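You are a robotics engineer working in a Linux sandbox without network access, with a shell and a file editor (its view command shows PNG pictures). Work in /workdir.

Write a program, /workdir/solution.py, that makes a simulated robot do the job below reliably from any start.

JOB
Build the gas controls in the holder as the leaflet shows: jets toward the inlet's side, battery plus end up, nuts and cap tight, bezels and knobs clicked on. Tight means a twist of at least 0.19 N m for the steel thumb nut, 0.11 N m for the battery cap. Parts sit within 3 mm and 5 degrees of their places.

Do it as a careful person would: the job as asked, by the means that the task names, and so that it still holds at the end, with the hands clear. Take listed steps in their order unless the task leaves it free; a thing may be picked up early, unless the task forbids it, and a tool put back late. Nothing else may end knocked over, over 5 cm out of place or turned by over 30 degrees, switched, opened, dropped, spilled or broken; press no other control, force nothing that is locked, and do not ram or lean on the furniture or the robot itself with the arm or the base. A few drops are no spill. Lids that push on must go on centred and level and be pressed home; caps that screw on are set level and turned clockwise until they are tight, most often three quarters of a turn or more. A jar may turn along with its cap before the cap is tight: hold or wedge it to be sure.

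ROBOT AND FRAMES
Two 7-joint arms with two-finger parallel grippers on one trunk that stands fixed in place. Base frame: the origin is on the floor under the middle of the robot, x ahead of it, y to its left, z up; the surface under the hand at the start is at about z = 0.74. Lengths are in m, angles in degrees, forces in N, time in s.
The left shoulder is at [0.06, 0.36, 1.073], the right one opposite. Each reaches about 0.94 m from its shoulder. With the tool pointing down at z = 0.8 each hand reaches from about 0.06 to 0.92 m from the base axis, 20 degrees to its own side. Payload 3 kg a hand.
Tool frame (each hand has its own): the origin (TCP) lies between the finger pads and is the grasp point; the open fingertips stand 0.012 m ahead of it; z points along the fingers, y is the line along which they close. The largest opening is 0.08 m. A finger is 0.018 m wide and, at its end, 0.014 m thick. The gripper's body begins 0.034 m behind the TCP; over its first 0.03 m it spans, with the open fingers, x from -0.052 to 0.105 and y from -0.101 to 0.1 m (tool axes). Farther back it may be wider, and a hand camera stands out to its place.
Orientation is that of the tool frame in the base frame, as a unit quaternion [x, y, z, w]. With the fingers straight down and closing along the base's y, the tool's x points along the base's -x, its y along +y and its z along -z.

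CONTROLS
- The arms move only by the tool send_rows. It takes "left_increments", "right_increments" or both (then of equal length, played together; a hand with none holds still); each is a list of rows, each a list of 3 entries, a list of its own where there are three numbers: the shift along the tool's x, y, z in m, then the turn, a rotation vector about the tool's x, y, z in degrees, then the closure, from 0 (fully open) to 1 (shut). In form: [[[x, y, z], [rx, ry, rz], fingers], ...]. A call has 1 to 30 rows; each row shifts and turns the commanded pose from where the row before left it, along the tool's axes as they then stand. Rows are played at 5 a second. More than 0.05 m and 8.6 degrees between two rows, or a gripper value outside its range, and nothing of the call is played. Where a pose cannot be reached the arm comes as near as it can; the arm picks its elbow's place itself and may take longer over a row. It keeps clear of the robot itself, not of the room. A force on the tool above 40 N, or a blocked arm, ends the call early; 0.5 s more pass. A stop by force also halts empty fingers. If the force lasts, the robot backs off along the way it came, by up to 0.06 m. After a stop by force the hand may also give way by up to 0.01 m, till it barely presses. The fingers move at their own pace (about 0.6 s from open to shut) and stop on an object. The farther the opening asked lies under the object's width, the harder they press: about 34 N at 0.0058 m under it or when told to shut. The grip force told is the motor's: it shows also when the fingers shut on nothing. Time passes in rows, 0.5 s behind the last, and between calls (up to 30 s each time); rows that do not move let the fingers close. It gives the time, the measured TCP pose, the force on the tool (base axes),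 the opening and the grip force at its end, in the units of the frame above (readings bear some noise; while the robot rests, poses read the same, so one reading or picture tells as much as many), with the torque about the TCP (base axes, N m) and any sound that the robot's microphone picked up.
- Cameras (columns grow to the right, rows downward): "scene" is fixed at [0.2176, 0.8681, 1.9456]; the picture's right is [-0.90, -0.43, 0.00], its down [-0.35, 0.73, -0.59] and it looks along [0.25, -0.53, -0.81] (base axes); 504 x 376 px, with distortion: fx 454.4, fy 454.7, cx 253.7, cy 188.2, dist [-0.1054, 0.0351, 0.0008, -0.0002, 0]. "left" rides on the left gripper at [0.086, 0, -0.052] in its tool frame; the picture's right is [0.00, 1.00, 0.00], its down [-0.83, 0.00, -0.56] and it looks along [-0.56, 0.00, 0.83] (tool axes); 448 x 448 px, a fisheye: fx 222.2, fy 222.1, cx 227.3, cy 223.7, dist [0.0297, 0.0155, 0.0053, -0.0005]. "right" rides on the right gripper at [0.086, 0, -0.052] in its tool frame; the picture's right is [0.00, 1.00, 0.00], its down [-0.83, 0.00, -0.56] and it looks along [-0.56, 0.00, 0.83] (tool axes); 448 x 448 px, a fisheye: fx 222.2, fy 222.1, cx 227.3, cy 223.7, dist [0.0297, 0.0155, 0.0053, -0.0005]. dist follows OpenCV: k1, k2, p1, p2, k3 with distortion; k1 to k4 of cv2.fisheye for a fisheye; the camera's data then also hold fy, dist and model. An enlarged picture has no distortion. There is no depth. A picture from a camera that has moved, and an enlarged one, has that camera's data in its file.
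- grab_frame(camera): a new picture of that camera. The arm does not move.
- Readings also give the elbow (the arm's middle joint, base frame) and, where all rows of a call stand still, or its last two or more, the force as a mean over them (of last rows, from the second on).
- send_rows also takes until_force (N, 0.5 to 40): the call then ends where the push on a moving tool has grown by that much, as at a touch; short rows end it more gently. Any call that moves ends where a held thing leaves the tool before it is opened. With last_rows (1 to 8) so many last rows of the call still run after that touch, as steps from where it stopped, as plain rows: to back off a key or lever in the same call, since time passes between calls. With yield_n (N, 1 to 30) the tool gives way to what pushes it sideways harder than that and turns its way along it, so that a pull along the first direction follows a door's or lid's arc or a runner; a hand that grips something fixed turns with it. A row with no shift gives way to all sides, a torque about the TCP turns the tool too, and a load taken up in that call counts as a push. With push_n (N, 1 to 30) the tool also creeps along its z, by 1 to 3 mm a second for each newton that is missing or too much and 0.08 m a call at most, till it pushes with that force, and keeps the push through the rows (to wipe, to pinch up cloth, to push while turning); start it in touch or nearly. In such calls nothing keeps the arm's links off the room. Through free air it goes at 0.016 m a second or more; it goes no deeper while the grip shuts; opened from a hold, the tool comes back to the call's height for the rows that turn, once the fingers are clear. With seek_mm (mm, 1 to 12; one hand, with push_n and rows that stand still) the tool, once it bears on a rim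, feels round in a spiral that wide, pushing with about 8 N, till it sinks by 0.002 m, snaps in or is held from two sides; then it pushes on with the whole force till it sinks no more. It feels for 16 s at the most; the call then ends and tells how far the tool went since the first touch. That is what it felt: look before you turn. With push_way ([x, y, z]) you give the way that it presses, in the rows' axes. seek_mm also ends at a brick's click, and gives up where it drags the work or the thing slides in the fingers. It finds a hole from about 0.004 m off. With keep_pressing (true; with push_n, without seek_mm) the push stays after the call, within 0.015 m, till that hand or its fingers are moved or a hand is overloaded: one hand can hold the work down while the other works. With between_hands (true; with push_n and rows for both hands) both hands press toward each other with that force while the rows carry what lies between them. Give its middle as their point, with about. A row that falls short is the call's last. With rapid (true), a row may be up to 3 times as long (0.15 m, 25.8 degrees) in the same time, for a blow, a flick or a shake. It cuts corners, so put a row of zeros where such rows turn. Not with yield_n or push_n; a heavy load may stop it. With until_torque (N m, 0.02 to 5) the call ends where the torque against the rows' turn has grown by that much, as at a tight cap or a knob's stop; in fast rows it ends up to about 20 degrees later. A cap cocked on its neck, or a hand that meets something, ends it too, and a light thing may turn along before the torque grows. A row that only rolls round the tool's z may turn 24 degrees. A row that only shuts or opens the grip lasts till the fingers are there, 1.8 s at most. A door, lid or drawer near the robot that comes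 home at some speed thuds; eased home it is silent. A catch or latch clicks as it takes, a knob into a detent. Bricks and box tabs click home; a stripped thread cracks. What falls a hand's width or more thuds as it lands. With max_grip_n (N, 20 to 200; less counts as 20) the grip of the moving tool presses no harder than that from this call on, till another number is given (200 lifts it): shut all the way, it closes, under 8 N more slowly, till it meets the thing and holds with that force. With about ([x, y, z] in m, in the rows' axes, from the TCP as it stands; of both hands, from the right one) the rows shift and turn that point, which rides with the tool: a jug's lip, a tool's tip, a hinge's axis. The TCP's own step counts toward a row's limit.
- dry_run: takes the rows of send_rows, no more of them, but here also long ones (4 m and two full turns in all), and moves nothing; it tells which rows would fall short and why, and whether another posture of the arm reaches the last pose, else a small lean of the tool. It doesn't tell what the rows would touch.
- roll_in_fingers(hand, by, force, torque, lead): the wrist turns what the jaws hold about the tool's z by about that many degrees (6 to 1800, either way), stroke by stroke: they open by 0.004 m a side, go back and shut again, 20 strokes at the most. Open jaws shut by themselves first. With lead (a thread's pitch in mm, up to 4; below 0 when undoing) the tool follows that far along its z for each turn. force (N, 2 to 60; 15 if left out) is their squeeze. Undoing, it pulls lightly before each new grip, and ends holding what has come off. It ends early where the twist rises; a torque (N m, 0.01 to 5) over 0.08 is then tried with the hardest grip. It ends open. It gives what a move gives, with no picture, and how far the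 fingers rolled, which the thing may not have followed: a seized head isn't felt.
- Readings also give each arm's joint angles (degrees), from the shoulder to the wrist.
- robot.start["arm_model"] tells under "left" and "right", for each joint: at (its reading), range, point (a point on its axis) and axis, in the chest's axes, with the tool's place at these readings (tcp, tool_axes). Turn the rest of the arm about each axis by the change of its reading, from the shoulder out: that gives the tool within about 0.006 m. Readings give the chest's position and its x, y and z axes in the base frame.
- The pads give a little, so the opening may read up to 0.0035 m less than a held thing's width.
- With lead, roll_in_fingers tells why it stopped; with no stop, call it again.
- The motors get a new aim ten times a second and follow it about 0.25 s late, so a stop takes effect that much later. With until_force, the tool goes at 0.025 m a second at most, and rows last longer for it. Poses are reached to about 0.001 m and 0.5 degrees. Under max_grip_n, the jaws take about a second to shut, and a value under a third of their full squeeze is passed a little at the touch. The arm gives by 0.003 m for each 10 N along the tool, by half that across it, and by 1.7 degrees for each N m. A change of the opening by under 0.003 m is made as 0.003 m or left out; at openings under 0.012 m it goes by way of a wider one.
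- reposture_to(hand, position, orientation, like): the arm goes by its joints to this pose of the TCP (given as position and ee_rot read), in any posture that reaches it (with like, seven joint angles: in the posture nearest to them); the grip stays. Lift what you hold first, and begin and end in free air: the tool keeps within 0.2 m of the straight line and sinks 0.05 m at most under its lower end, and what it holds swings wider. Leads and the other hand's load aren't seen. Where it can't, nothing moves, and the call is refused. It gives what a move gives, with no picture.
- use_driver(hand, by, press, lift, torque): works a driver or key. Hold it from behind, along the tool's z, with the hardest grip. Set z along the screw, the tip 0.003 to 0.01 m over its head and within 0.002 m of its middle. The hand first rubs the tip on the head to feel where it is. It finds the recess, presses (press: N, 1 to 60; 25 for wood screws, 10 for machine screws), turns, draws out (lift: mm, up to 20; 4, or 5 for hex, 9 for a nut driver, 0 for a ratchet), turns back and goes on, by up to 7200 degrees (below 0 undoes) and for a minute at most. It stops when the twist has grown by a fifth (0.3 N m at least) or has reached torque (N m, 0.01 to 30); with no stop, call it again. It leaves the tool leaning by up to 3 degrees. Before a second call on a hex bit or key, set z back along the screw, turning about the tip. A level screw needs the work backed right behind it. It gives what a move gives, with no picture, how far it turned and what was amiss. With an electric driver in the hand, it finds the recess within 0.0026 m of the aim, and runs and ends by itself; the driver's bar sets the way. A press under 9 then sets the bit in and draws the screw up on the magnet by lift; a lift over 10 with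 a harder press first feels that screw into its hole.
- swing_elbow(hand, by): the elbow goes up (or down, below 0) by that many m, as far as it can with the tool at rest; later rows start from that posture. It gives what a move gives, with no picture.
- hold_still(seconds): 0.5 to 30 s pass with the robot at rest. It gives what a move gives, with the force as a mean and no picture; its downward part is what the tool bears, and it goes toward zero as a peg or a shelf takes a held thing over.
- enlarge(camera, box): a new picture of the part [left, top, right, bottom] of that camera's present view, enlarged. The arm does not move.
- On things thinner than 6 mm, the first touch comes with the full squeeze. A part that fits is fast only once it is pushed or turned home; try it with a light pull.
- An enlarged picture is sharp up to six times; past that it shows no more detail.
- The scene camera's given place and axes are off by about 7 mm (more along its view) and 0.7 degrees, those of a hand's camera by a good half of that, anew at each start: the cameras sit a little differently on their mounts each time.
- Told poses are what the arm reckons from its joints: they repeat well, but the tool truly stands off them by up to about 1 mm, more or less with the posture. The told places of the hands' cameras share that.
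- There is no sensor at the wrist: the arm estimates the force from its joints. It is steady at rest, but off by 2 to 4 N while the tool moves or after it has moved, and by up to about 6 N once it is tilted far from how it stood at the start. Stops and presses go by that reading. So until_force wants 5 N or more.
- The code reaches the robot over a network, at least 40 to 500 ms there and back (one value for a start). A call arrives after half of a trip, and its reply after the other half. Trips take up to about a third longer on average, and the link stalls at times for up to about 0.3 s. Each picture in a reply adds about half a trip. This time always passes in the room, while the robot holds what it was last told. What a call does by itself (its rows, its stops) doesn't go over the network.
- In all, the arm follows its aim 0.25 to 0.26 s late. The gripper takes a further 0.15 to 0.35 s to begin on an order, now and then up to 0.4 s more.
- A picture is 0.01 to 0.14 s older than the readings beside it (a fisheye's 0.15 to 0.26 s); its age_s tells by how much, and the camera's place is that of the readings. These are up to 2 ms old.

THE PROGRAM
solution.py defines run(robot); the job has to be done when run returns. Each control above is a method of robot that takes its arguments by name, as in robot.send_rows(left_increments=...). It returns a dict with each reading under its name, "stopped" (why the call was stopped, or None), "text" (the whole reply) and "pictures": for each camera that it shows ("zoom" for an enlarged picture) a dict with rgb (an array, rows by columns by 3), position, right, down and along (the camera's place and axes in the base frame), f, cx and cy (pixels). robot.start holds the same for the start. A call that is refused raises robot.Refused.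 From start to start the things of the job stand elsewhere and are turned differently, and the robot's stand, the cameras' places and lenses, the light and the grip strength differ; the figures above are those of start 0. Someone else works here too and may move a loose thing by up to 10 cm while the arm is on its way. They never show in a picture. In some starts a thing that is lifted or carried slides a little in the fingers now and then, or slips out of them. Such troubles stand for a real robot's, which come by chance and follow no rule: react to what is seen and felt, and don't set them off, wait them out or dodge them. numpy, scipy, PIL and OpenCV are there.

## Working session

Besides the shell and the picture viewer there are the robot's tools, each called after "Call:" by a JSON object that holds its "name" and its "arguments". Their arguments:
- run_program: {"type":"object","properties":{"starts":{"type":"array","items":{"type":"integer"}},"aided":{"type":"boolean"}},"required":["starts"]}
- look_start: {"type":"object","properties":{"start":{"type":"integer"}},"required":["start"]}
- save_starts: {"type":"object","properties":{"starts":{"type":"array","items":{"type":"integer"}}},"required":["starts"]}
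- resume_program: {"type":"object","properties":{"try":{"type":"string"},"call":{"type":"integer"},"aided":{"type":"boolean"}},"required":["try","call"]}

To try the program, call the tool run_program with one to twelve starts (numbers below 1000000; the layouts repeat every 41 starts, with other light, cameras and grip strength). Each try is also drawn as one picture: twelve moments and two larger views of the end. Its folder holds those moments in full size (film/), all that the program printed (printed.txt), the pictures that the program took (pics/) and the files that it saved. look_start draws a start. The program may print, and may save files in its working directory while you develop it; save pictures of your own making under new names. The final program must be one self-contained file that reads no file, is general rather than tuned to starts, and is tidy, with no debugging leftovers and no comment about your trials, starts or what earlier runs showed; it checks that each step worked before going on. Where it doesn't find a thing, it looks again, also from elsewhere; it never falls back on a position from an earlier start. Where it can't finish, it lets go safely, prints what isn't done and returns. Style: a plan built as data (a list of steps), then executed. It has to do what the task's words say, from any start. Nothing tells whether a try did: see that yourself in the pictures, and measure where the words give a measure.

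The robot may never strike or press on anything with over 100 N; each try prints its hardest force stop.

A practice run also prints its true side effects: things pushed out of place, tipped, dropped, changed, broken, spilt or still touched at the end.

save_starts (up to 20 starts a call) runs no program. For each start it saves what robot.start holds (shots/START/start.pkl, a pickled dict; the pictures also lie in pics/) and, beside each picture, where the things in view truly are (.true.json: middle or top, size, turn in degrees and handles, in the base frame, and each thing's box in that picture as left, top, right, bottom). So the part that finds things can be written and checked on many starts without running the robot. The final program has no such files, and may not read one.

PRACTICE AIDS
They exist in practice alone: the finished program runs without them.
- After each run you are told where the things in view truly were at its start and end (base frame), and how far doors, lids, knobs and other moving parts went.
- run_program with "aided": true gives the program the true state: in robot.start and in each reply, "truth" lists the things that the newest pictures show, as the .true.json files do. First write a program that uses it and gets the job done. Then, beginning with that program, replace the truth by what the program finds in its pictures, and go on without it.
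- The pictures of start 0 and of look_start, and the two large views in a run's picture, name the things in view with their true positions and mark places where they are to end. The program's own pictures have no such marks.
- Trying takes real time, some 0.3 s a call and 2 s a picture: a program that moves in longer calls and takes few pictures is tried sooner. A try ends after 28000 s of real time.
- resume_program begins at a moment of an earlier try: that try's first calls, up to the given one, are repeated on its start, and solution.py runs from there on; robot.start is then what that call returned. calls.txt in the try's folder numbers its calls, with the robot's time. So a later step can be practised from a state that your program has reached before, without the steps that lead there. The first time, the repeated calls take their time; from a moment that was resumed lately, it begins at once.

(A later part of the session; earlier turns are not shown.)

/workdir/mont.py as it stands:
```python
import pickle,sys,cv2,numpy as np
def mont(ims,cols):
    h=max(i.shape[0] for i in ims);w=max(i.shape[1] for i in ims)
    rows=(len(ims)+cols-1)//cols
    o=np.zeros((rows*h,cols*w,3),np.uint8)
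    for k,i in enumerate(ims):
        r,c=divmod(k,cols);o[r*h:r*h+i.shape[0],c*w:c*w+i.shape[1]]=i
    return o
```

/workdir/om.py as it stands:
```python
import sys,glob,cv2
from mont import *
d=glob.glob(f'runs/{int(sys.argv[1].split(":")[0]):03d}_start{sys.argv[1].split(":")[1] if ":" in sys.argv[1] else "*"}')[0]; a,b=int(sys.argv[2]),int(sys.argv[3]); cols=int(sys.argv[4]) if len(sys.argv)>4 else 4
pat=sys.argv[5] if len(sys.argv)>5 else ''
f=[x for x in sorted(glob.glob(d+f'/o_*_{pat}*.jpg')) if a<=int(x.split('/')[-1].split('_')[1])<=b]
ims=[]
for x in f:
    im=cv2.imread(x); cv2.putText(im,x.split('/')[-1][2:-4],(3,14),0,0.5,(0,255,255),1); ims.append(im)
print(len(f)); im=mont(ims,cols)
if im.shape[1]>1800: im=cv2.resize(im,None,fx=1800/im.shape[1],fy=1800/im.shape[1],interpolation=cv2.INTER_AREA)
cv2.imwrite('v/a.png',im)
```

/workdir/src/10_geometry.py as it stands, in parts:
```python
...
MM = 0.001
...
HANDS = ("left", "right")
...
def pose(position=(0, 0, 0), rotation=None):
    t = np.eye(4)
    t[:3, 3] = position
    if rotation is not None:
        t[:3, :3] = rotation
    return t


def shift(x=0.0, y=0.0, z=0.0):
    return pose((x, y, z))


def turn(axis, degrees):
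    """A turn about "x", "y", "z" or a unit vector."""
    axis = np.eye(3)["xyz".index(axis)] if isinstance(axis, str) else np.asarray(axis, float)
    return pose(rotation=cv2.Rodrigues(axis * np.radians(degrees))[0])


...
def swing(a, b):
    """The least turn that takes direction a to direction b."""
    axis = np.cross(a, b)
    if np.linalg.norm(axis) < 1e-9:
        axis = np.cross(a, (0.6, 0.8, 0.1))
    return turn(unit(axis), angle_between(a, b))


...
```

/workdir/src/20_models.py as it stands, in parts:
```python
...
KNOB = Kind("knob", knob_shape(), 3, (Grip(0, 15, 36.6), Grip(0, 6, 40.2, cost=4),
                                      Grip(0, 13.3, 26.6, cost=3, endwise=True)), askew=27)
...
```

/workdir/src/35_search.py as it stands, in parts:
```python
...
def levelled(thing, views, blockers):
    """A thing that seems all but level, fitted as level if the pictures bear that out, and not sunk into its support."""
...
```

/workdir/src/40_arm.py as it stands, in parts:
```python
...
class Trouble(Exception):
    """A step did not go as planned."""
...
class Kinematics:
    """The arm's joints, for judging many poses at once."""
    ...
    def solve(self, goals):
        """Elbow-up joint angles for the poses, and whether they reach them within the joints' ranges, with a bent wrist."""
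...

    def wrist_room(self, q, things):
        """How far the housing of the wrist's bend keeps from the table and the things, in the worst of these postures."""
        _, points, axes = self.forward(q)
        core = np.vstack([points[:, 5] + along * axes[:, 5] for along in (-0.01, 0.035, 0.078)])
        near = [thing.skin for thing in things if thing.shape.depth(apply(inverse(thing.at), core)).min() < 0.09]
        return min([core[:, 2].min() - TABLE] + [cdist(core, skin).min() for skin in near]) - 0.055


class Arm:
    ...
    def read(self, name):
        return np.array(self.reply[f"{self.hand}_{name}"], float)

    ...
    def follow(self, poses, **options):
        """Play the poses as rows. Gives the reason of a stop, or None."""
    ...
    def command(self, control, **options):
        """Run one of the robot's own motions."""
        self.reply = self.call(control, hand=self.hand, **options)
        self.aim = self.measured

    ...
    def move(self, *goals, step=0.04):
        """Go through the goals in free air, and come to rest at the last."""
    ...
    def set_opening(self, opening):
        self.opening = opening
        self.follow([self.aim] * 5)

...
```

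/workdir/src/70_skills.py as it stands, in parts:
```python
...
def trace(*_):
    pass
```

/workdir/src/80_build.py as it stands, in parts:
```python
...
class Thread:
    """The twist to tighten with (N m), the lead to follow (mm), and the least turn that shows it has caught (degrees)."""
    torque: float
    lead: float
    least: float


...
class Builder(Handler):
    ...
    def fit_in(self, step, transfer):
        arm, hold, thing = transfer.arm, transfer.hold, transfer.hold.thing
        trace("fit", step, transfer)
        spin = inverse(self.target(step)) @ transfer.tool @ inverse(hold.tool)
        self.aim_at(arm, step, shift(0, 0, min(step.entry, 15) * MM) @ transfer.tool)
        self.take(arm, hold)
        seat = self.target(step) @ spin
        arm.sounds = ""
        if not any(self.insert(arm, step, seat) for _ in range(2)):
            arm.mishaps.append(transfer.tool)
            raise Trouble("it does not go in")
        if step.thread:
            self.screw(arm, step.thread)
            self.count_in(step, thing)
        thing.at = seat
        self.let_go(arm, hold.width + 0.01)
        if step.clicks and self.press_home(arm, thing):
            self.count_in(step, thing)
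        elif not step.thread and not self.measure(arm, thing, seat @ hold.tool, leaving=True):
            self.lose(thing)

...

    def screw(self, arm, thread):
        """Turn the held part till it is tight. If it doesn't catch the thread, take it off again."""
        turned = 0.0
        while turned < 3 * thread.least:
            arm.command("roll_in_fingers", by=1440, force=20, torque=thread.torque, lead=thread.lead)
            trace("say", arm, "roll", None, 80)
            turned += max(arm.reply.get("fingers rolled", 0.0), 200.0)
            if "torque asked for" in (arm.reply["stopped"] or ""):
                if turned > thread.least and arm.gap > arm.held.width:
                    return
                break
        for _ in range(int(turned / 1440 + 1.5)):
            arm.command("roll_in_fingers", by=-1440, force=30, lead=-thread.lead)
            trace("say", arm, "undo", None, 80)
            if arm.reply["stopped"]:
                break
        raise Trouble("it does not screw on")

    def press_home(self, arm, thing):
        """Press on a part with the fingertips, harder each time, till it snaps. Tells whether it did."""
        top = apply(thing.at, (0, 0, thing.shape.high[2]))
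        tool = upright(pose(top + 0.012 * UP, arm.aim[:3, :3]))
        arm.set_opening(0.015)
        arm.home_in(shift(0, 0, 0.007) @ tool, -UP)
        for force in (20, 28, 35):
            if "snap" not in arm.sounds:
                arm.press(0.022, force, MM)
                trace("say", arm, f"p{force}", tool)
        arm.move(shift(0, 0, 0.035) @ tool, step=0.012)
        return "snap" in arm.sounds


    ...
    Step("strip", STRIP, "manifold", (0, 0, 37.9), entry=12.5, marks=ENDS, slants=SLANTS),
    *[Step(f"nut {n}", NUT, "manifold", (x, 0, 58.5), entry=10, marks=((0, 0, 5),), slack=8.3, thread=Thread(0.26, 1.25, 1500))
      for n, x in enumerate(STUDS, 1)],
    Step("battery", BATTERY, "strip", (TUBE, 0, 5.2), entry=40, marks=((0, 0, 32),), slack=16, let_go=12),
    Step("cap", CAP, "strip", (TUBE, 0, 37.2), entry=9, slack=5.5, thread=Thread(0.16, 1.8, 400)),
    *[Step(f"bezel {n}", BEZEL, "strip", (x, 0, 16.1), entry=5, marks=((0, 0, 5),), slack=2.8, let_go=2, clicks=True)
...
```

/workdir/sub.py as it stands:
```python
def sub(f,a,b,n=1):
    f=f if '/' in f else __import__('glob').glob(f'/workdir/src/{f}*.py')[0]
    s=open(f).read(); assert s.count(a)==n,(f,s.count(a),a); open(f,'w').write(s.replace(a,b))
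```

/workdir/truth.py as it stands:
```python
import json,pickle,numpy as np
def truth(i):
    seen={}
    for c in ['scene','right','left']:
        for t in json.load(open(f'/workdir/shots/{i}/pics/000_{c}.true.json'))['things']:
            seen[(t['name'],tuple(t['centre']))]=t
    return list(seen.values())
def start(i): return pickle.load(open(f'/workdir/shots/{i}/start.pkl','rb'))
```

```bash
cd /workdir; cat sub.py; cat > /tmp/e.py <<'E'
from sub import sub
import re
s=open('src/80_build.py').read()
a=s.index('    def screw(self, arm, thread):'); b=s.index('    def press_home(')
s=s[:a]+'''    def screw(self, arm, thread, seat):
        """Turn the held part till it is tight, also under a new grip. If it doesn't catch the thread, take it off again."""
        start, turned, tight = arm.aim, 0.0, 0
        grips = [pose((*start[:2, 3], seat[2, 3] + 14.5 * MM), start[:3, :3]) @ turn("z", by) for by in (0, 180)]
        grip = max(grips, key=arm.kinematics.room_to_screw)
        while tight < 2 and turned < 2 * thread.turn:
            arm.command("roll_in_fingers", by=900, force=60, torque=thread.torque, lead=thread.lead)
            trace("say", arm, "roll", seat, 80)
            tight = tight + 1 if "torque asked for" in (arm.reply["stopped"] or "") else 0
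            turned += max(arm.reply.get("fingers rolled", 0.0), 50.0)
            if arm.gap < arm.held.width:
                break
            arm.opening = arm.held.width + 0.009
            arm.move(shift(0, 0, max(thread.turn - turned, 0) / 360 * thread.lead * MM) @ grip)
        if tight == 2 and turned > 0.7 * thread.turn:
            return
        for _ in range(4):
            arm.command("roll_in_fingers", by=-1440, force=30, lead=-thread.lead)
            trace("say", arm, "undo", None, 80)
            if arm.reply["stopped"]:
                break
        arm.set_opening(0.0)
        arm.follow([shift(0, 0, height) @ arm.aim for height in np.arange(0.004, 0.03, 0.004)])
        arm.move(shift(0, 0, 0.03) @ start)
        raise Trouble("it does not screw on")

'''+s[b:]
open('src/80_build.py','w').write(s)
sub('80','self.screw(arm, step.thread)','self.screw(arm, step.thread, seat)')
sub('80','''    """The twist to tighten with (N m), the lead to follow (mm), and the least turn that shows it has caught (degrees)."""
    torque: float
    lead: float
    least: float''','''    """The twist to tighten with (N m), the lead to follow (mm), and about how far it turns till it is tight (degrees)."""
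    torque: float
    lead: float
    turn: float''')
sub('80','Thread(0.26, 1.25, 1500)','Thread(0.26, 1.0, 2160)')
sub('80','Thread(0.16, 1.8, 400)','Thread(0.16, 1.8, 660)')
sub('40','''    def wrist_room(self''','''    def room_to_screw(self, tool):
        """A measure of how far the wrist can turn clockwise from a pose."""
        q, reached = self.solve([tool])
        return -self.side * q[0, 6] if reached[0] else -np.inf

    def wrist_room(self''')
E
./py /tmp/e.py; ./py -c "
from dv import *
st=start(0)
for h in HANDS: k=Kinematics(st,h); print(h,k.side,np.degrees(k.limits[6]))"; sed -n '/^== 7/,$p' runs/022_start10/full.txt | cut -c1-230 | tail -50
```

```text
def sub(f,a,b,n=1):
    f=f if '/' in f else __import__('glob').glob(f'/workdir/src/{f}*.py')[0]
    s=open(f).read(); assert s.count(a)==n,(f,s.count(a),a); open(f,'w').write(s.replace(a,b))
left -1.0 [-209.  119.]
right 1.0 [-209.  119.]
774 p20 at [ 0.35  0.07 -0.06] F [0.6 0.3 0.4] T [-0.29 -0.4   0.4 ] gap 0.0154 ['heard: snap', 'stop 20 (left hand): for']
MARK 775 t 2201
== 775 relocate knob right cost 10.1 from [ 0.736 -0.474  0.753] tilt 176 hold [0. 0. 6.] slant 155.0 yaw -61 lean 21 -> [ 0.385 -0.129  0.762] yaw 30 lean 47
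780 measure knob [ 0.7367 -0.4743  0.7521] tilt 177.6 sup 0.47 like 0.95 [0.18 0.08 0.94] mm [ -1.42   1.54 174.99] deg
780 TROUBLE ['advance', '<genexpr>', 'relocate', 'take']
knob 3: the knob has to be taken another way
MARK 780 t 2215
== 780 relocate knob right cost 4.1 from [ 0.736 -0.474  0.753] tilt 180 hold [0. 0. 6.] slant -180.0 yaw -6 lean 0 -> [ 0.379 -0.073  0.761] yaw 54 lean 0
784 measure knob [ 0.7363 -0.4736  0.7526] tilt 176.6 sup 0.52 like 0.99 [-0.26 -0.48  0.66] mm [  -1.29   -5.05 -176.04] deg
784 TROUBLE ['advance', '<genexpr>', 'relocate', 'take']
knob 3: the knob has to be taken another way
MARK 784 t 2226
== 784 relocate knob right cost 10.1 from [ 0.737 -0.474  0.753] tilt 180 hold [-0. -0.  3.] slant 150.0 yaw 47 lean 30 -> [ 0.388 -0.127  0.76 ] yaw 30 lean 51
790 measure knob [ 0.7362 -0.4737  0.7531] tilt 179.5 sup 0.50 like 0.99 [-0.23 -0.38 -0.41] mm [  0.22  -0.42 -37.23] deg
790 TROUBLE ['advance', '<genexpr>', 'relocate', 'take']
knob 3: the knob has to be taken another way
MARK 790 t 2240
== 790 relocate knob right cost 4.0 from [ 0.736 -0.474  0.753] tilt 180 hold [0. 0. 6.] slant -180.0 yaw -15 lean 0 -> [ 0.378 -0.072  0.761] yaw 45 lean 0
794 measure knob [ 0.7362 -0.4736  0.7531] tilt 176.5 sup 0.50 like 0.99 [-0.29  0.8   0.21] mm [ 3.55  0.12 46.63] deg
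794 TROUBLE ['advance', '<genexpr>', 'relocate', 'take']
Traceback (most recent call last):
  File "solution.py", line 2146, in g
    try: return f(*a)
                ~^^^^
  File "solution.py", line 1857, in advance
    if not any(self.relocate(thing, lambda moved: any(fittings(moved, self.others(thing)))) for thing in spares):
           ~~~^^^^^^^^^^^^^^^^^^^^^^^^^^^^^^^^^^^^^^^^^^^^^^^^^^^^^^^^^^^^^^^^^^^^^^^^^^^^^^^^^^^^^^^^^^^^^^^^^^
  File "solution.py", line 1857, in <genexpr>
    if not any(self.relocate(thing, lambda moved: any(fittings(moved, self.others(thing)))) for thing in spares):
               ~~~~~~~~~~~~~^^^^^^^^^^^^^^^^^^^^^^^^^^^^^^^^^^^^^^^^^^^^^^^^^^^^^^^^^^^^^^^
  File "solution.py", line 1705, in relocate
    self.take(transfer.arm, transfer.hold)
    ~~~~~~~~~^^^^^^^^^^^^^^^^^^^^^^^^^^^^^
  File "solution.py", line 1632, in take
    raise Trouble(f"the {thing.kind.name} has to be taken another way")
<run_path>.Trouble: the knob has to be taken another way

During handling of the above exception, another exception occurred:

Traceback (most recent call last):
  File "solution.py", line 2161, in run
    if not b.carry_out(step): print('FAILED', step.name, file=out); break
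           ~~~~~~~~~~~^^^^^^
  File "solution.py", line 1823, in carry_out
    self.advance(step)
    ~~~~~~~~~~~~^^^^^^
  File "solution.py", line 2149, in g
    if len(DEV['troubles']) - DEV['base'] >= 4: raise SystemError('too many troubles')
                                                ^^^^^^^^^^^^^^^^^^^^^^^^^^^^^^^^^^^^^^
SystemError: too many troubles
```

```bash
cd /workdir; cat > /tmp/e.py <<'E'
from sub import sub
sub('70','''        if found:
            thing.at = levelled(match.thing, views, others).at
        return found''','''        if found:
            at = levelled(match.thing, views, others).at
            shows_spin = thing.kind.keyed and (thing.kind is not KNOB or thing.tilt < 60)
            thing.at = at if shows_spin else pose(at[:3, 3], (swing(thing.at[:3, 2], at[:3, 2]) @ thing.at)[:3, :3])
        return found''')
E
./py /tmp/e.py; sed -n 168,245p runs/023_start5/full.txt | cut -c1-200; ./py om.py 23:5 560 640 5
```

```text
== 547 relocate cap right cost 7.6 from [ 0.854 -0.401  0.754] tilt 180 hold [ 0.  -0.   6.5] slant 155.0 yaw 43 lean 25 -> [0.436 0.068 0.758] yaw 60 lean 49
551 measure cap [ 0.8542 -0.4012  0.7528] tilt 179.1 sup 0.60 like 1.00 [0.23 0.11 1.08] mm [ 0.41 -0.84  0.5 ] deg
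555 grasp right err [ 0.13  0.2  -0.26] mm [ 0.1   0.15 -0.14] deg
559 load gap 29.5 sup 0.88 d [ 1.61  0.34 -0.36] [-0.01  2.16 -0.12]
567 measure cap [0.4361 0.0702 0.7567] tilt 91.4 sup 0.64 like 0.95 [ 2.42 -0.9  -3.52] mm [-1.01 -0.91  0.11] deg
MARK 567 t 1504
== 567 relocate cap left cost 9.1 from [0.436 0.07  0.757] tilt 91 hold [ 2.  -2.2 11.9] slant -40.0 yaw -120 lean 51 -> [0.484 0.057 0.758] yaw -0 lean 16
572 measure cap [0.4366 0.0692 0.7549] tilt 89.4 sup 0.75 like 0.95 [-2.18  1.03  0.71] mm [1.67 0.98 5.25] deg
572 TROUBLE ['advance', '<genexpr>', 'relocate', 'take']
cap: the cap has to be taken another way
MARK 572 t 1521
== 572 relocate cap right cost 1.0 from [0.437 0.069 0.755] tilt 89 hold [ 1.8 -2.4 12. ] slant 90.0 yaw 60 lean 1 -> [0.434 0.124 0.758] yaw 60 lean 1
577 measure cap [0.4358 0.07   0.7557] tilt 89.8 sup 0.67 like 0.97 [ 1.31 -0.15 -0.31] mm [-0.51  0.12  0.06] deg
581 grasp right err [ 0.38  0.44 -0.23] mm [0.06 0.25 0.16] deg
585 load gap 29.0 sup 0.73 d [0.34 0.26 0.06] [ 0.   -0.59  0.01]
593 measure cap [0.4334 0.1233 0.7547] tilt 89.7 sup 0.70 like 0.92 [-0.2  -0.   -0.49] mm [0.04 0.43 0.  ] deg
MARK 593 t 1570
== 593 relocate cap left cost 9.1 from [0.433 0.123 0.755] tilt 90 hold [ 3.3 -4.4 12. ] slant -40.0 yaw -120 lean 50 -> [0.481 0.057 0.759] yaw -0 lean 16
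598 measure cap [0.4341 0.1225 0.7541] tilt 89.4 sup 0.50 like 0.64 [-1.19 -0.07  0.37] mm [ 0.22  0.16 -0.1 ] deg
602 grasp left err [-0.19 -0.36 -0.  ] mm [-0.03  0.22  0.2 ] deg
605 TROUBLE ['advance', '<genexpr>', 'relocate', 'take']
cap: the cap was not gripped
MARK 605 t 1598
== 605 relocate cap right cost 1.1 from [0.434 0.122 0.754] tilt 89 hold [ 1.8 -2.4 12. ] slant 90.0 yaw 60 lean 1 -> [0.434 0.124 0.758] yaw 60 lean 1
610 measure cap [0.4342 0.1239 0.7527] tilt 94.2 sup 0.07 like 0.00 [ 0.93  1.1  -1.23] mm [-1.74 -5.59  0.59] deg
616 TROUBLE ['advance', '<genexpr>', 'relocate', 'take']
cap: the cap is not where it was
MARK 616 t 1632
== 616 relocate cap right cost 8.5 from [0.488 0.066 0.757] tilt 90 hold [-3.  -0.2 12. ] slant -40.0 yaw 117 lean 50 -> [0.43  0.111 0.758] yaw 90 lean 16
621 measure cap [0.4872 0.0675 0.7555] tilt 89.6 sup 0.69 like 1.00 [ 1.21 -0.28  1.16] mm [-0.59 -0.54 -1.71] deg
625 grasp right err [-0.44  0.27 -0.31] mm [-0.15  0.05 -0.27] deg
629 load gap 29.3 sup 0.96 d [-0.04  0.22  0.12] [ 0.   -0.12  0.32]
639 measure cap [0.4316 0.1044 0.753 ] tilt 0.5 sup 0.68 like 0.95 [-3.16 -2.04  0.13] mm [ 0.42  0.34 -0.51] deg
MARK 639 t 1684
== 639 fit cap left cost 1.4 from [0.432 0.104 0.753] tilt 0 hold [ 0.  0. 15.] slant 0.0 yaw -35 lean 0 -> [ 0.638 -0.127  0.857] yaw -90 lean 0
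645 aim [1.21 0.28 0.2 ] mm [0. 0. 0.] deg sup 0.65
649 measure cap [0.4324 0.1039 0.7527] tilt 0.3 sup 0.83 like 0.98 [-0.49 -0.71 -0.39] mm [-0.14  0.3  -0.  ] deg
653 grasp left err [ 0.6  -0.2  -0.59] mm [ 0.14  0.44 -0.06] deg
657 load gap 29.6 sup 0.72 d [ 0.28  0.07 -0.32] [-0.01 -1.12 -0.7 ]
661 entry at [ 0.22 -1.12 10.87] F [-1.5 -0.4 -0.8] T [-0.01 -0.19 -0.1 ] gap 0.0296 []
662 press at [-0.08 -0.02  2.47] F [-0.8  0.   0.4] T [ 0.02 -0.04  0.22] gap 0.0295 ['stop 9 (left hand): forc']
663 roll at  F [-1.7  1.1  0.9] T [-0.07 -0.17 -0.17] gap 0.0463 ['fingers rolled: 704.0', 'strokes: 7', 'stopped: the twist at the wrist rose to the torque asked for']
MARK 665 t 1842
== 665 fit bezel 1 right cost 4.6 from [ 0.429 -0.123  0.747] tilt 0 hold [ 0.   0.  16.5] slant 0.0 yaw 37 lean 0 -> [0.639 0.09  0.838] yaw 90 lean 0
670 aim [-1.24  0.93 -0.64] mm [0. 0. 0.] deg sup 0.81
674 measure bezel [ 0.4287 -0.1216  0.7469] tilt 0.5 sup 0.59 like 0.99 [ 0.68  0.96 -0.17] mm [-0.06 -0.52 -0.73] deg
678 grasp right err [ 0.06  0.67 -0.23] mm [-0.07  0.22 -0.15] deg
682 load gap 46.3 sup 0.69 d [ 1.22  0.25 -0.41] [-0.28  0.14 -2.28]
686 entry at [ 0.21 -0.12  7.01] F [-1.9  0.2  1.9] T [-0.02  0.03  0.05] gap 0.0463 []
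687 press at [0.11 0.48 1.31] F [-2.   0.6  2.8] T [-0.01  0.03  0.03] gap 0.0463 ['stop 9 (right hand): for']
695 p20 at [-0.63  0.03  0.54] F [-1.1 -0.4  0.8] T [0.05 0.11 0.02] gap 0.0148 ['heard: snap', 'stop 17 (right hand): fo']
MARK 696 t 1906
== 696 relocate bezel right cost 4.0 from [ 0.858 -0.267  0.749] tilt 0 hold [ 0.   0.  16.5] slant -10.0 yaw -1 lean 10 -> [0.43  0.117 0.756] yaw 60 lean 10
700 measure bezel [ 0.8577 -0.2668  0.7473] tilt 0.3 sup 0.57 like 1.00 [-0.06  0.3  -1.26] mm [-0.21 -0.18  0.62] deg
704 grasp right err [-0.39  0.17 -0.3 ] mm [0.25 0.02 0.27] deg
709 load gap 46.3 sup 0.71 d [ 0.36  0.25 -0.14] [ 0.01 -0.05  2.76]
717 measure bezel [0.4308 0.1176 0.7467] tilt 0.9 sup 0.54 like 1.00 [ 1.14 -0.58 -0.28] mm [ 0.23 -0.89 -0.13] deg
MARK 717 t 1967
== 717 fit bezel 2 left cost 4.7 from [0.431 0.118 0.747] tilt 0 hold [ 0.   0.  16.5] slant 0.0 yaw -30 lean 0 -> [0.64  0.012 0.837] yaw -90 lean 0
723 aim [1.03 0.06 0.24] mm [0. 0. 0.] deg sup 0.89
727 measure bezel [0.4313 0.1165 0.7466] tilt 0.8 sup 0.60 like 1.00 [-0.57 -1.05 -0.19] mm [-0.77 -0.04  0.54] deg
731 grasp left err [-0.02  0.5   0.13] mm [ 0.19 -0.17  0.06] deg
735 load gap 46.4 sup 0.68 d [ 0.76  0.1  -0.89] [-0.28  0.02 -8.07]
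739 entry at [-0.52 -0.16  6.34] F [-0.1  1.7  0.3] T [-0.29 -0.02 -0.12] gap 0.0464 []
740 press at [-0.22 -0.26  1.44] F [-2.1  0.   1.6] T [ 0.13 -0.23 -0.27] gap 0.0464 ['stop 7 (left hand): forc']
748 p20 at [0.98 0.07 0.6 ] F [-0.2  0.5 -0.6] T [-0.05 -0.17 -0.04] gap 0.015 ['heard: snap', 'stop 18 (left hand): for']
MARK 749 t 2039
== 749 relocate bezel right cost 5.2 from [ 0.564 -0.344  0.753] tilt 21 hold [ 2.8  0.4 16. ] slant 15.0 yaw 6 lean 6 -> [ 0.432 -0.122  0.756] yaw 30 lean 15
756 measure bezel [ 0.5633 -0.3438  0.7512] tilt 20.9 sup 0.53 like 1.00 [-0.67  0.2  -1.21] mm [0.33 0.03 0.09] deg
756 TROUBLE ['advance', '<genexpr>', 'relocate', 'take']
bezel 3: the bezel has to be taken another way
MARK 756 t 2061
== 756 relocate bezel right cost 5.7 from [ 0.563 -0.344  0.751] tilt 21 hold [ 2.8  0.4 16. ] slant 20.0 yaw 7 lean 1 -> [ 0.432 -0.122  0.756] yaw 30 lean 20
760 measure bezel [ 0.5634 -0.3438  0.7512] tilt 20.4 sup 0.58 like 1.00 [ 0.02  0.03 -0.02] mm [-0.07  0.44  0.01] deg
764 grasp right err [-0.08  0.43 -0.01] mm [-0.1  -0.04 -0.03] deg
768 load gap 45.8 sup 0.65 d [ 0.2   0.16 -0.47] [ 0.1  -1.02  3.06]
776 measure bezel [ 0.4303 -0.1225  0.7475] tilt 1.1 sup 0.54 like 1.00 [0.76 0.22 0.52] mm [-0.93 -0.5   2.2 ] deg
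MARK 776 t 2133
18
```

View /workdir/v/a.png

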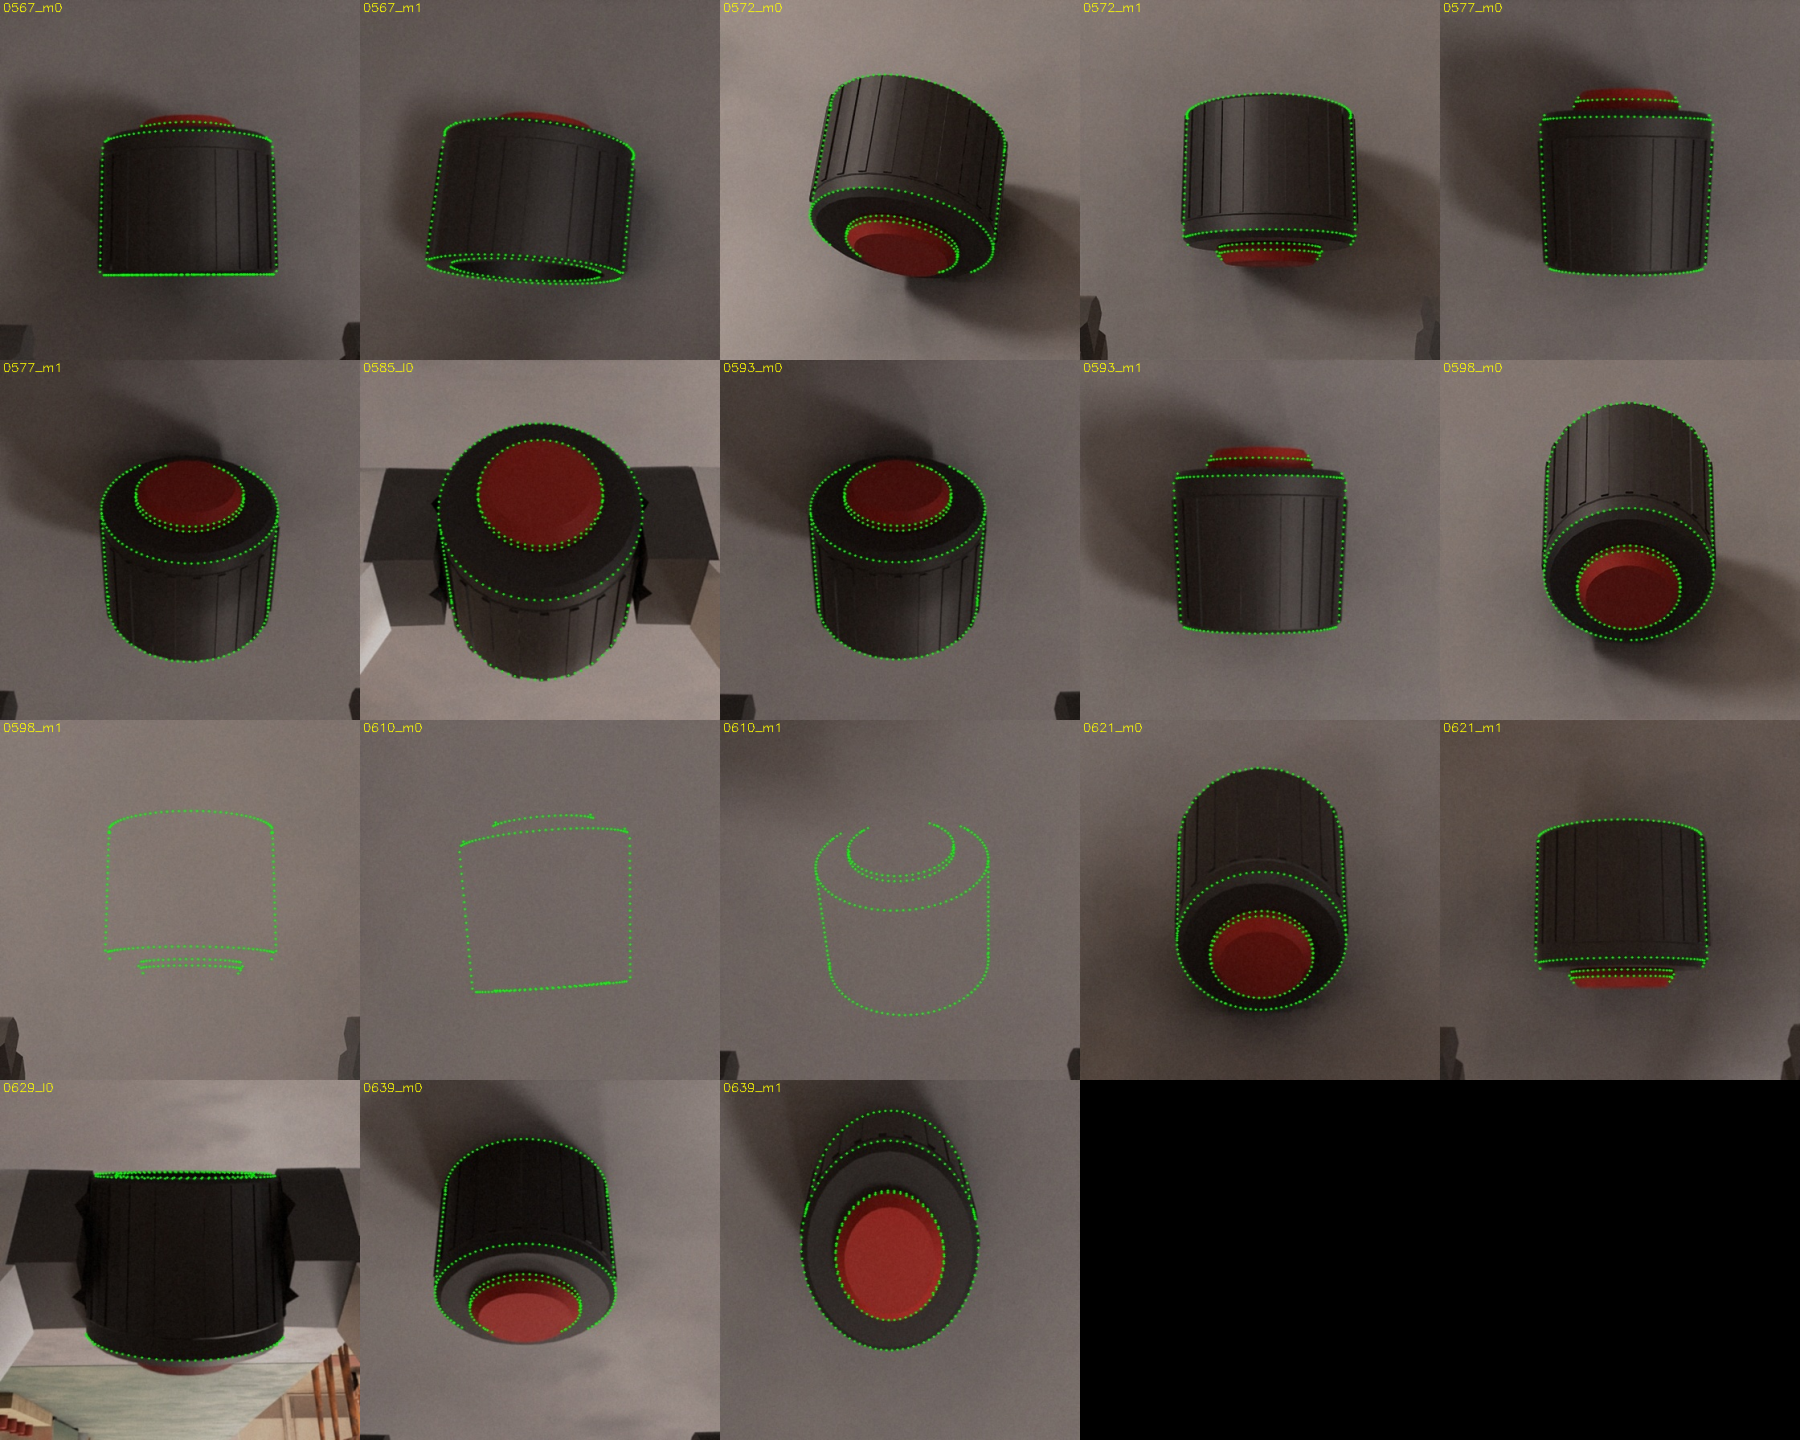

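```bash
cd /workdir; for r in 022_start1 023_start5 022_start10; do echo $r; sed -n '/fit knob 1/,$p' runs/$r/full.txt | grep -v MARK | cut -c1-170 | head -27; done; n=$(grep -m1 "fit knob 1" runs/022_start1/full.txt | cut -d' ' -f2); ./py om.py 22:1 $n 2000 5
```

```text
022_start1
== 674 fit knob 1 left cost 0.8 from [0.479 0.156 0.753] tilt 0 hold [ 0.  0. 18.] slant 0.0 yaw -16 lean 0 -> [0.69  0.191 0.855] yaw -15 lean 0
679 aim [-1.41 -0.41  0.02] mm [0. 0. 0.] deg sup 0.67
684 measure knob [0.4792 0.1556 0.7528] tilt 0.7 sup 0.76 like 0.95 [ 0.08  0.24 -0.06] mm [ 0.65 -0.19 -0.94] deg
688 grasp left err [ 0.23 -0.27  0.41] mm [-0.11  0.02 -0.29] deg
692 load gap 36.5 sup 0.67 d [ 0.59 -0.26 -0.32] [-0.1  -0.55 -3.94]
696 entry at [-0.09 -0.23 14.59] F [-0.4  3.2  1.7] T [-0.37 -0.2   0.05] gap 0.0365 []
697 press at [ 0.21 -0.53  0.09] F [0.7 2.8 3.8] T [-0.17 -0.22 -0.04] gap 0.0365 ['stop 13 (left hand): for']
705 p20 at [ 0.57 -0.24 -0.01] F [-1.8  1.2  0.4] T [-0.12 -0.35 -0.03] gap 0.0156 ['heard: snap', 'stop 18 (left hand): for']
== 706 fit knob 2 right cost 0.8 from [ 0.829 -0.183  0.767] tilt 0 hold [ 0.  0. 18.] slant 0.0 yaw 58 lean 0 -> [0.69  0.11  0.855] yaw 30 lean 0
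712 aim [-1.85 -0.79  0.29] mm [0. 0. 0.] deg sup 0.57
716 measure knob [ 0.8287 -0.1831  0.7669] tilt 0.5 sup 0.67 like 0.96 [-0.23  0.04 -0.53] mm [ 0.47 -0.16  0.05] deg
720 grasp right err [ 0.05 -0.48  0.18] mm [-0.06  0.1  -0.15] deg
724 load gap 37.2 sup 0.59 d [-0.53  0.1   0.11] [ 0.08 -0.43 -0.29]
728 entry at [ 0.54 -0.34 13.97] F [ 0.9 -0.3  0.1] T [-0.01  0.1   0.15] gap 0.0372 []
729 press at [ 0.54 -0.04  0.27] F [0.4 0.  0.1] T [0.04 0.08 0.12] gap 0.0372 ['stop 13 (right hand): fo']
737 p20 at [ 0.45  1.   -0.48] F [ 1.3 -1.   0.3] T [0.05 0.07 0.02] gap 0.0152 ['heard: snap', 'stop 22 (right hand): fo']
== 738 fit knob 3 right cost 1.1 from [ 0.604 -0.247  0.753] tilt 0 hold [ 0.  0. 18.] slant 0.0 yaw 4 lean 0 -> [0.69  0.03  0.855] yaw 120 lean 0
744 aim [-1.29 -0.44  0.62] mm [0. 0. 0.] deg sup 0.61
748 measure knob [ 0.6038 -0.2462  0.753 ] tilt 0.5 sup 0.67 like 0.97 [ 0.48 -0.4   0.1 ] mm [-0.06  0.49 -0.85] deg
752 grasp right err [ 0.04  0.41 -0.02] mm [ 0.35 -0.11  0.22] deg
756 load gap 37.2 sup 0.66 d [0.11 0.06 0.13] [-0.   -0.19 -0.45]
760 entry at [ 0.19 -0.02 14.01] F [ 0.1 -1.2  0.2] T [0.13 0.05 0.18] gap 0.0372 []
761 press at [0.39 0.38 0.11] F [ 0.7 -0.2  0. ] T [-0.1   0.07  0.19] gap 0.0372 ['stop 13 (right hand): fo']
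769 p20 at [ 0.72  0.86 -0.83] F [ 0.4 -0.8  0.7] T [0.09 0.24 0.11] gap 0.0156 ['heard: snap', 'stop 20 (right hand): fo']
023_start5
== 807 fit knob 1 right cost 0.9 from [ 0.715 -0.379  0.767] tilt 0 hold [ 0.  0. 18.] slant 0.0 yaw 10 lean 0 -> [0.64  0.092 0.854] yaw 15 lean 0
812 aim [-0.46 -0.81  1.05] mm [0. 0. 0.] deg sup 0.50
816 measure knob [ 0.715  -0.3787  0.7671] tilt 0.3 sup 0.65 like 0.94 [-0.33 -0.27  0.09] mm [ 0.29 -0.11 -0.72] deg
820 grasp right err [ 0.25 -0.27 -0.09] mm [ 0.04 -0.46  0.22] deg
824 load gap 36.5 sup 0.58 d [0.52 0.22 0.02] [-0.04 -0.07 -0.5 ]
828 entry at [ 0.38 -0.32 15.24] F [-0.7  0.6  0.5] T [0.   0.02 0.  ] gap 0.0365 []
829 press at [ 0.48  0.08 -0.16] F [0.9 2.1 1.2] T [-0.12  0.26  0.18] gap 0.0365 ['stop 14 (right hand): fo']
837 p20 at [-0.05  0.84 -0.21] F [-0.8  1.1  0.9] T [-0.07  0.02 -0.09] gap 0.0155 ['heard: snap', 'stop 20 (right hand): fo']
== 838 fit knob 2 right cost 1.6 from [ 0.575 -0.478  0.753] tilt 0 hold [ 0.  0. 18.] slant 0.0 yaw 70 lean 0 -> [0.641 0.013 0.855] yaw -45 lean 0
842 aim [ 0.08 -1.14  0.7 ] mm [0. 0. 0.] deg sup 0.52
846 measure knob [ 0.5753 -0.478   0.7525] tilt 0.5 sup 0.62 like 0.95 [ 0.03  0.23 -0.94] mm [ 0.04 -0.54  0.88] deg
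850 grasp right err [ 0.36 -0.68 -0.55] mm [ 0.07 -0.09 -0.13] deg
854 load gap 36.5 sup 0.62 d [ 0.4   0.24 -0.38] [-0.   -0.28 -1.68]
858 entry at [ 0.37  0.75 14.72] F [-0.1  0.8 -0.5] T [-0.02  0.11  0.1 ] gap 0.0365 []
859 press at [0.47 0.15 0.12] F [-0.4  2.   2.2] T [-0.12  0.23  0.04] gap 0.0365 ['stop 14 (right hand): fo']
867 p20 at [0.21 0.98 0.09] F [0.1 0.2 1.3] T [-0.14  0.15 -0.15] gap 0.0155 ['heard: snap', 'stop 19 (right hand): fo']
== 868 fit knob 3 right cost 3.1 from [ 0.707 -0.473  0.762] tilt 35 hold [ 0.  0. 18.] slant 0.0 yaw -83 lean 35 -> [ 0.64  -0.068  0.855] yaw -22 lean 0
872 aim [-0.49 -0.32 -0.51] mm [0. 0. 0.] deg sup 0.53
877 measure knob [ 0.7072 -0.4722  0.7615] tilt 35.0 sup 0.71 like 0.94 [-0.05 -0.04 -0.6 ] mm [ 0.13 -0.12 -3.76] deg
881 grasp right err [-0.84  0.08  0.08] mm [-0.15 -0.35 -0.18] deg
887 load gap 37.1 sup 0.65 d [ 0.77  0.27 -0.69] [-0.    0.85 -0.56]
891 entry at [ 0.02  0.31 15.07] F [-0.3  1.3 -0.2] T [-0.13  0.18  0.13] gap 0.0371 []
892 press at [ 0.42 -0.19  0.77] F [-0.4  1.3  2.6] T [-0.13  0.04  0.02] gap 0.0371 ['stop 14 (right hand): fo']
900 p20 at [0.21 0.47 0.26] F [-2.4  1.   1.3] T [ 0.01 -0.07  0.06] gap 0.015 ['heard: snap', 'stop 18 (right hand): fo']
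022_start10
== 688 fit knob 1 right cost 0.7 from [0.379 0.046 0.753] tilt 0 hold [ 0.  0. 18.] slant 0.0 yaw 60 lean 0 -> [0.589 0.143 0.855] yaw 45 lean 0
694 aim [-0.8  -0.3  -0.06] mm [0. 0. 0.] deg sup 0.52
698 measure knob [0.3794 0.046  0.7523] tilt 0.2 sup 0.68 like 0.96 [ 0.16 -0.04 -0.56] mm [ 0.22 -0.04 -0.25] deg
702 grasp right err [-0.05  0.05  0.31] mm [ 0.07 -0.35  0.09] deg
706 load gap 36.5 sup 0.61 d [-0.02  0.35  0.39] [0.   0.12 0.61]
710 entry at [ 0.73  0.19 14.68] F [-0.3 -0.5 -0.8] T [-0.15  0.   -0.17] gap 0.0365 []
711 press at [ 0.73 -0.01  0.18] F [-1.6 -0.7  1.2] T [-0.14 -0.02 -0.26] gap 0.0365 ['stop 14 (right hand): fo']
719 p20 at [ 0.34  0.9  -0.47] F [-0.1 -0.3  0.6] T [-0.09  0.15 -0.19] gap 0.0154 ['heard: snap', 'stop 20 (right hand): fo']
== 720 relocate knob left cost 7.3 from [ 0.528 -0.089  0.753] tilt 0 hold [ 0.   0.  20.5] slant -30.0 yaw 11 lean 30 -> [ 0.38  -0.132  0.763] yaw -30 lean 21
727 measure knob [ 0.5277 -0.0891  0.7521] tilt 0.4 sup 0.65 like 0.98 [-0.06  0.15 -0.66] mm [-0.28  0.33 -1.35] deg
731 grasp left err [-0.09  0.19 -0.29] mm [ 0.11  0.36 -0.36] deg
735 load gap 36.5 sup 0.59 d [ 0.24  0.22 -0.01] [-0.   -0.25  0.55]
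743 measure knob [ 0.3815 -0.1343  0.7522] tilt 0.5 sup 0.60 like 0.97 [-4.66 -3.42 -1.15] mm [-0.29  0.38 -0.06] deg
== 743 fit knob 2 left cost 1.4 from [ 0.381 -0.134  0.753] tilt 0 hold [ 0.  0. 18.] slant 0.0 yaw -180 lean 0 -> [0.589 0.061 0.855] yaw -15 lean 0
747 aim [-0.62 -0.52  0.13] mm [0. 0. 0.] deg sup 0.66
753 measure knob [ 0.3816 -0.1345  0.7526] tilt 0.4 sup 0.69 like 0.95 [-0.23 -0.02 -0.04] mm [ 0.4  -0.1   0.82] deg
757 grasp left err [ 0.93 -0.09 -0.11] mm [-0.34 -0.12 -0.25] deg
761 load gap 36.5 sup 0.65 d [ 0.44  0.22 -0.19] [-0.   -0.37 -0.67]
765 entry at [-0.15  0.35 15.36] F [1.4 0.  0.4] T [ 0.13 -0.09  0.39] gap 0.0365 []
766 press at [ 0.15 -0.25  0.06] F [1.  1.9 2. ] T [-0.22 -0.01  0.26] gap 0.0365 ['stop 14 (left hand): for']
774 p20 at [ 0.35  0.07 -0.06] F [0.6 0.3 0.4] T [-0.29 -0.4   0.4 ] gap 0.0154 ['heard: snap', 'stop 20 (left hand): for']
== 775 relocate knob right cost 10.1 from [ 0.736 -0.474  0.753] tilt 176 hold [0. 0. 6.] slant 155.0 yaw -61 lean 21 -> [ 0.385 -0.129  0.762] yaw 30 lean 47
780 measure knob [ 0.7367 -0.4743  0.7521] tilt 177.6 sup 0.47 like 0.95 [0.18 0.08 0.94] mm [ -1.42   1.54 174.99] deg
780 TROUBLE ['advance', '<genexpr>', 'relocate', 'take']
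knob 3: the knob has to be taken another way
== 780 relocate knob right cost 4.1 from [ 0.736 -0.474  0.753] tilt 180 hold [0. 0. 6.] slant -180.0 yaw -6 lean 0 -> [ 0.379 -0.073  0.761] yaw 54 lean 0
784 measure knob [ 0.7363 -0.4736  0.7526] tilt 176.6 sup 0.52 like 0.99 [-0.26 -0.48  0.66] mm [  -1.29   -5.05 -176.04] deg
15
```

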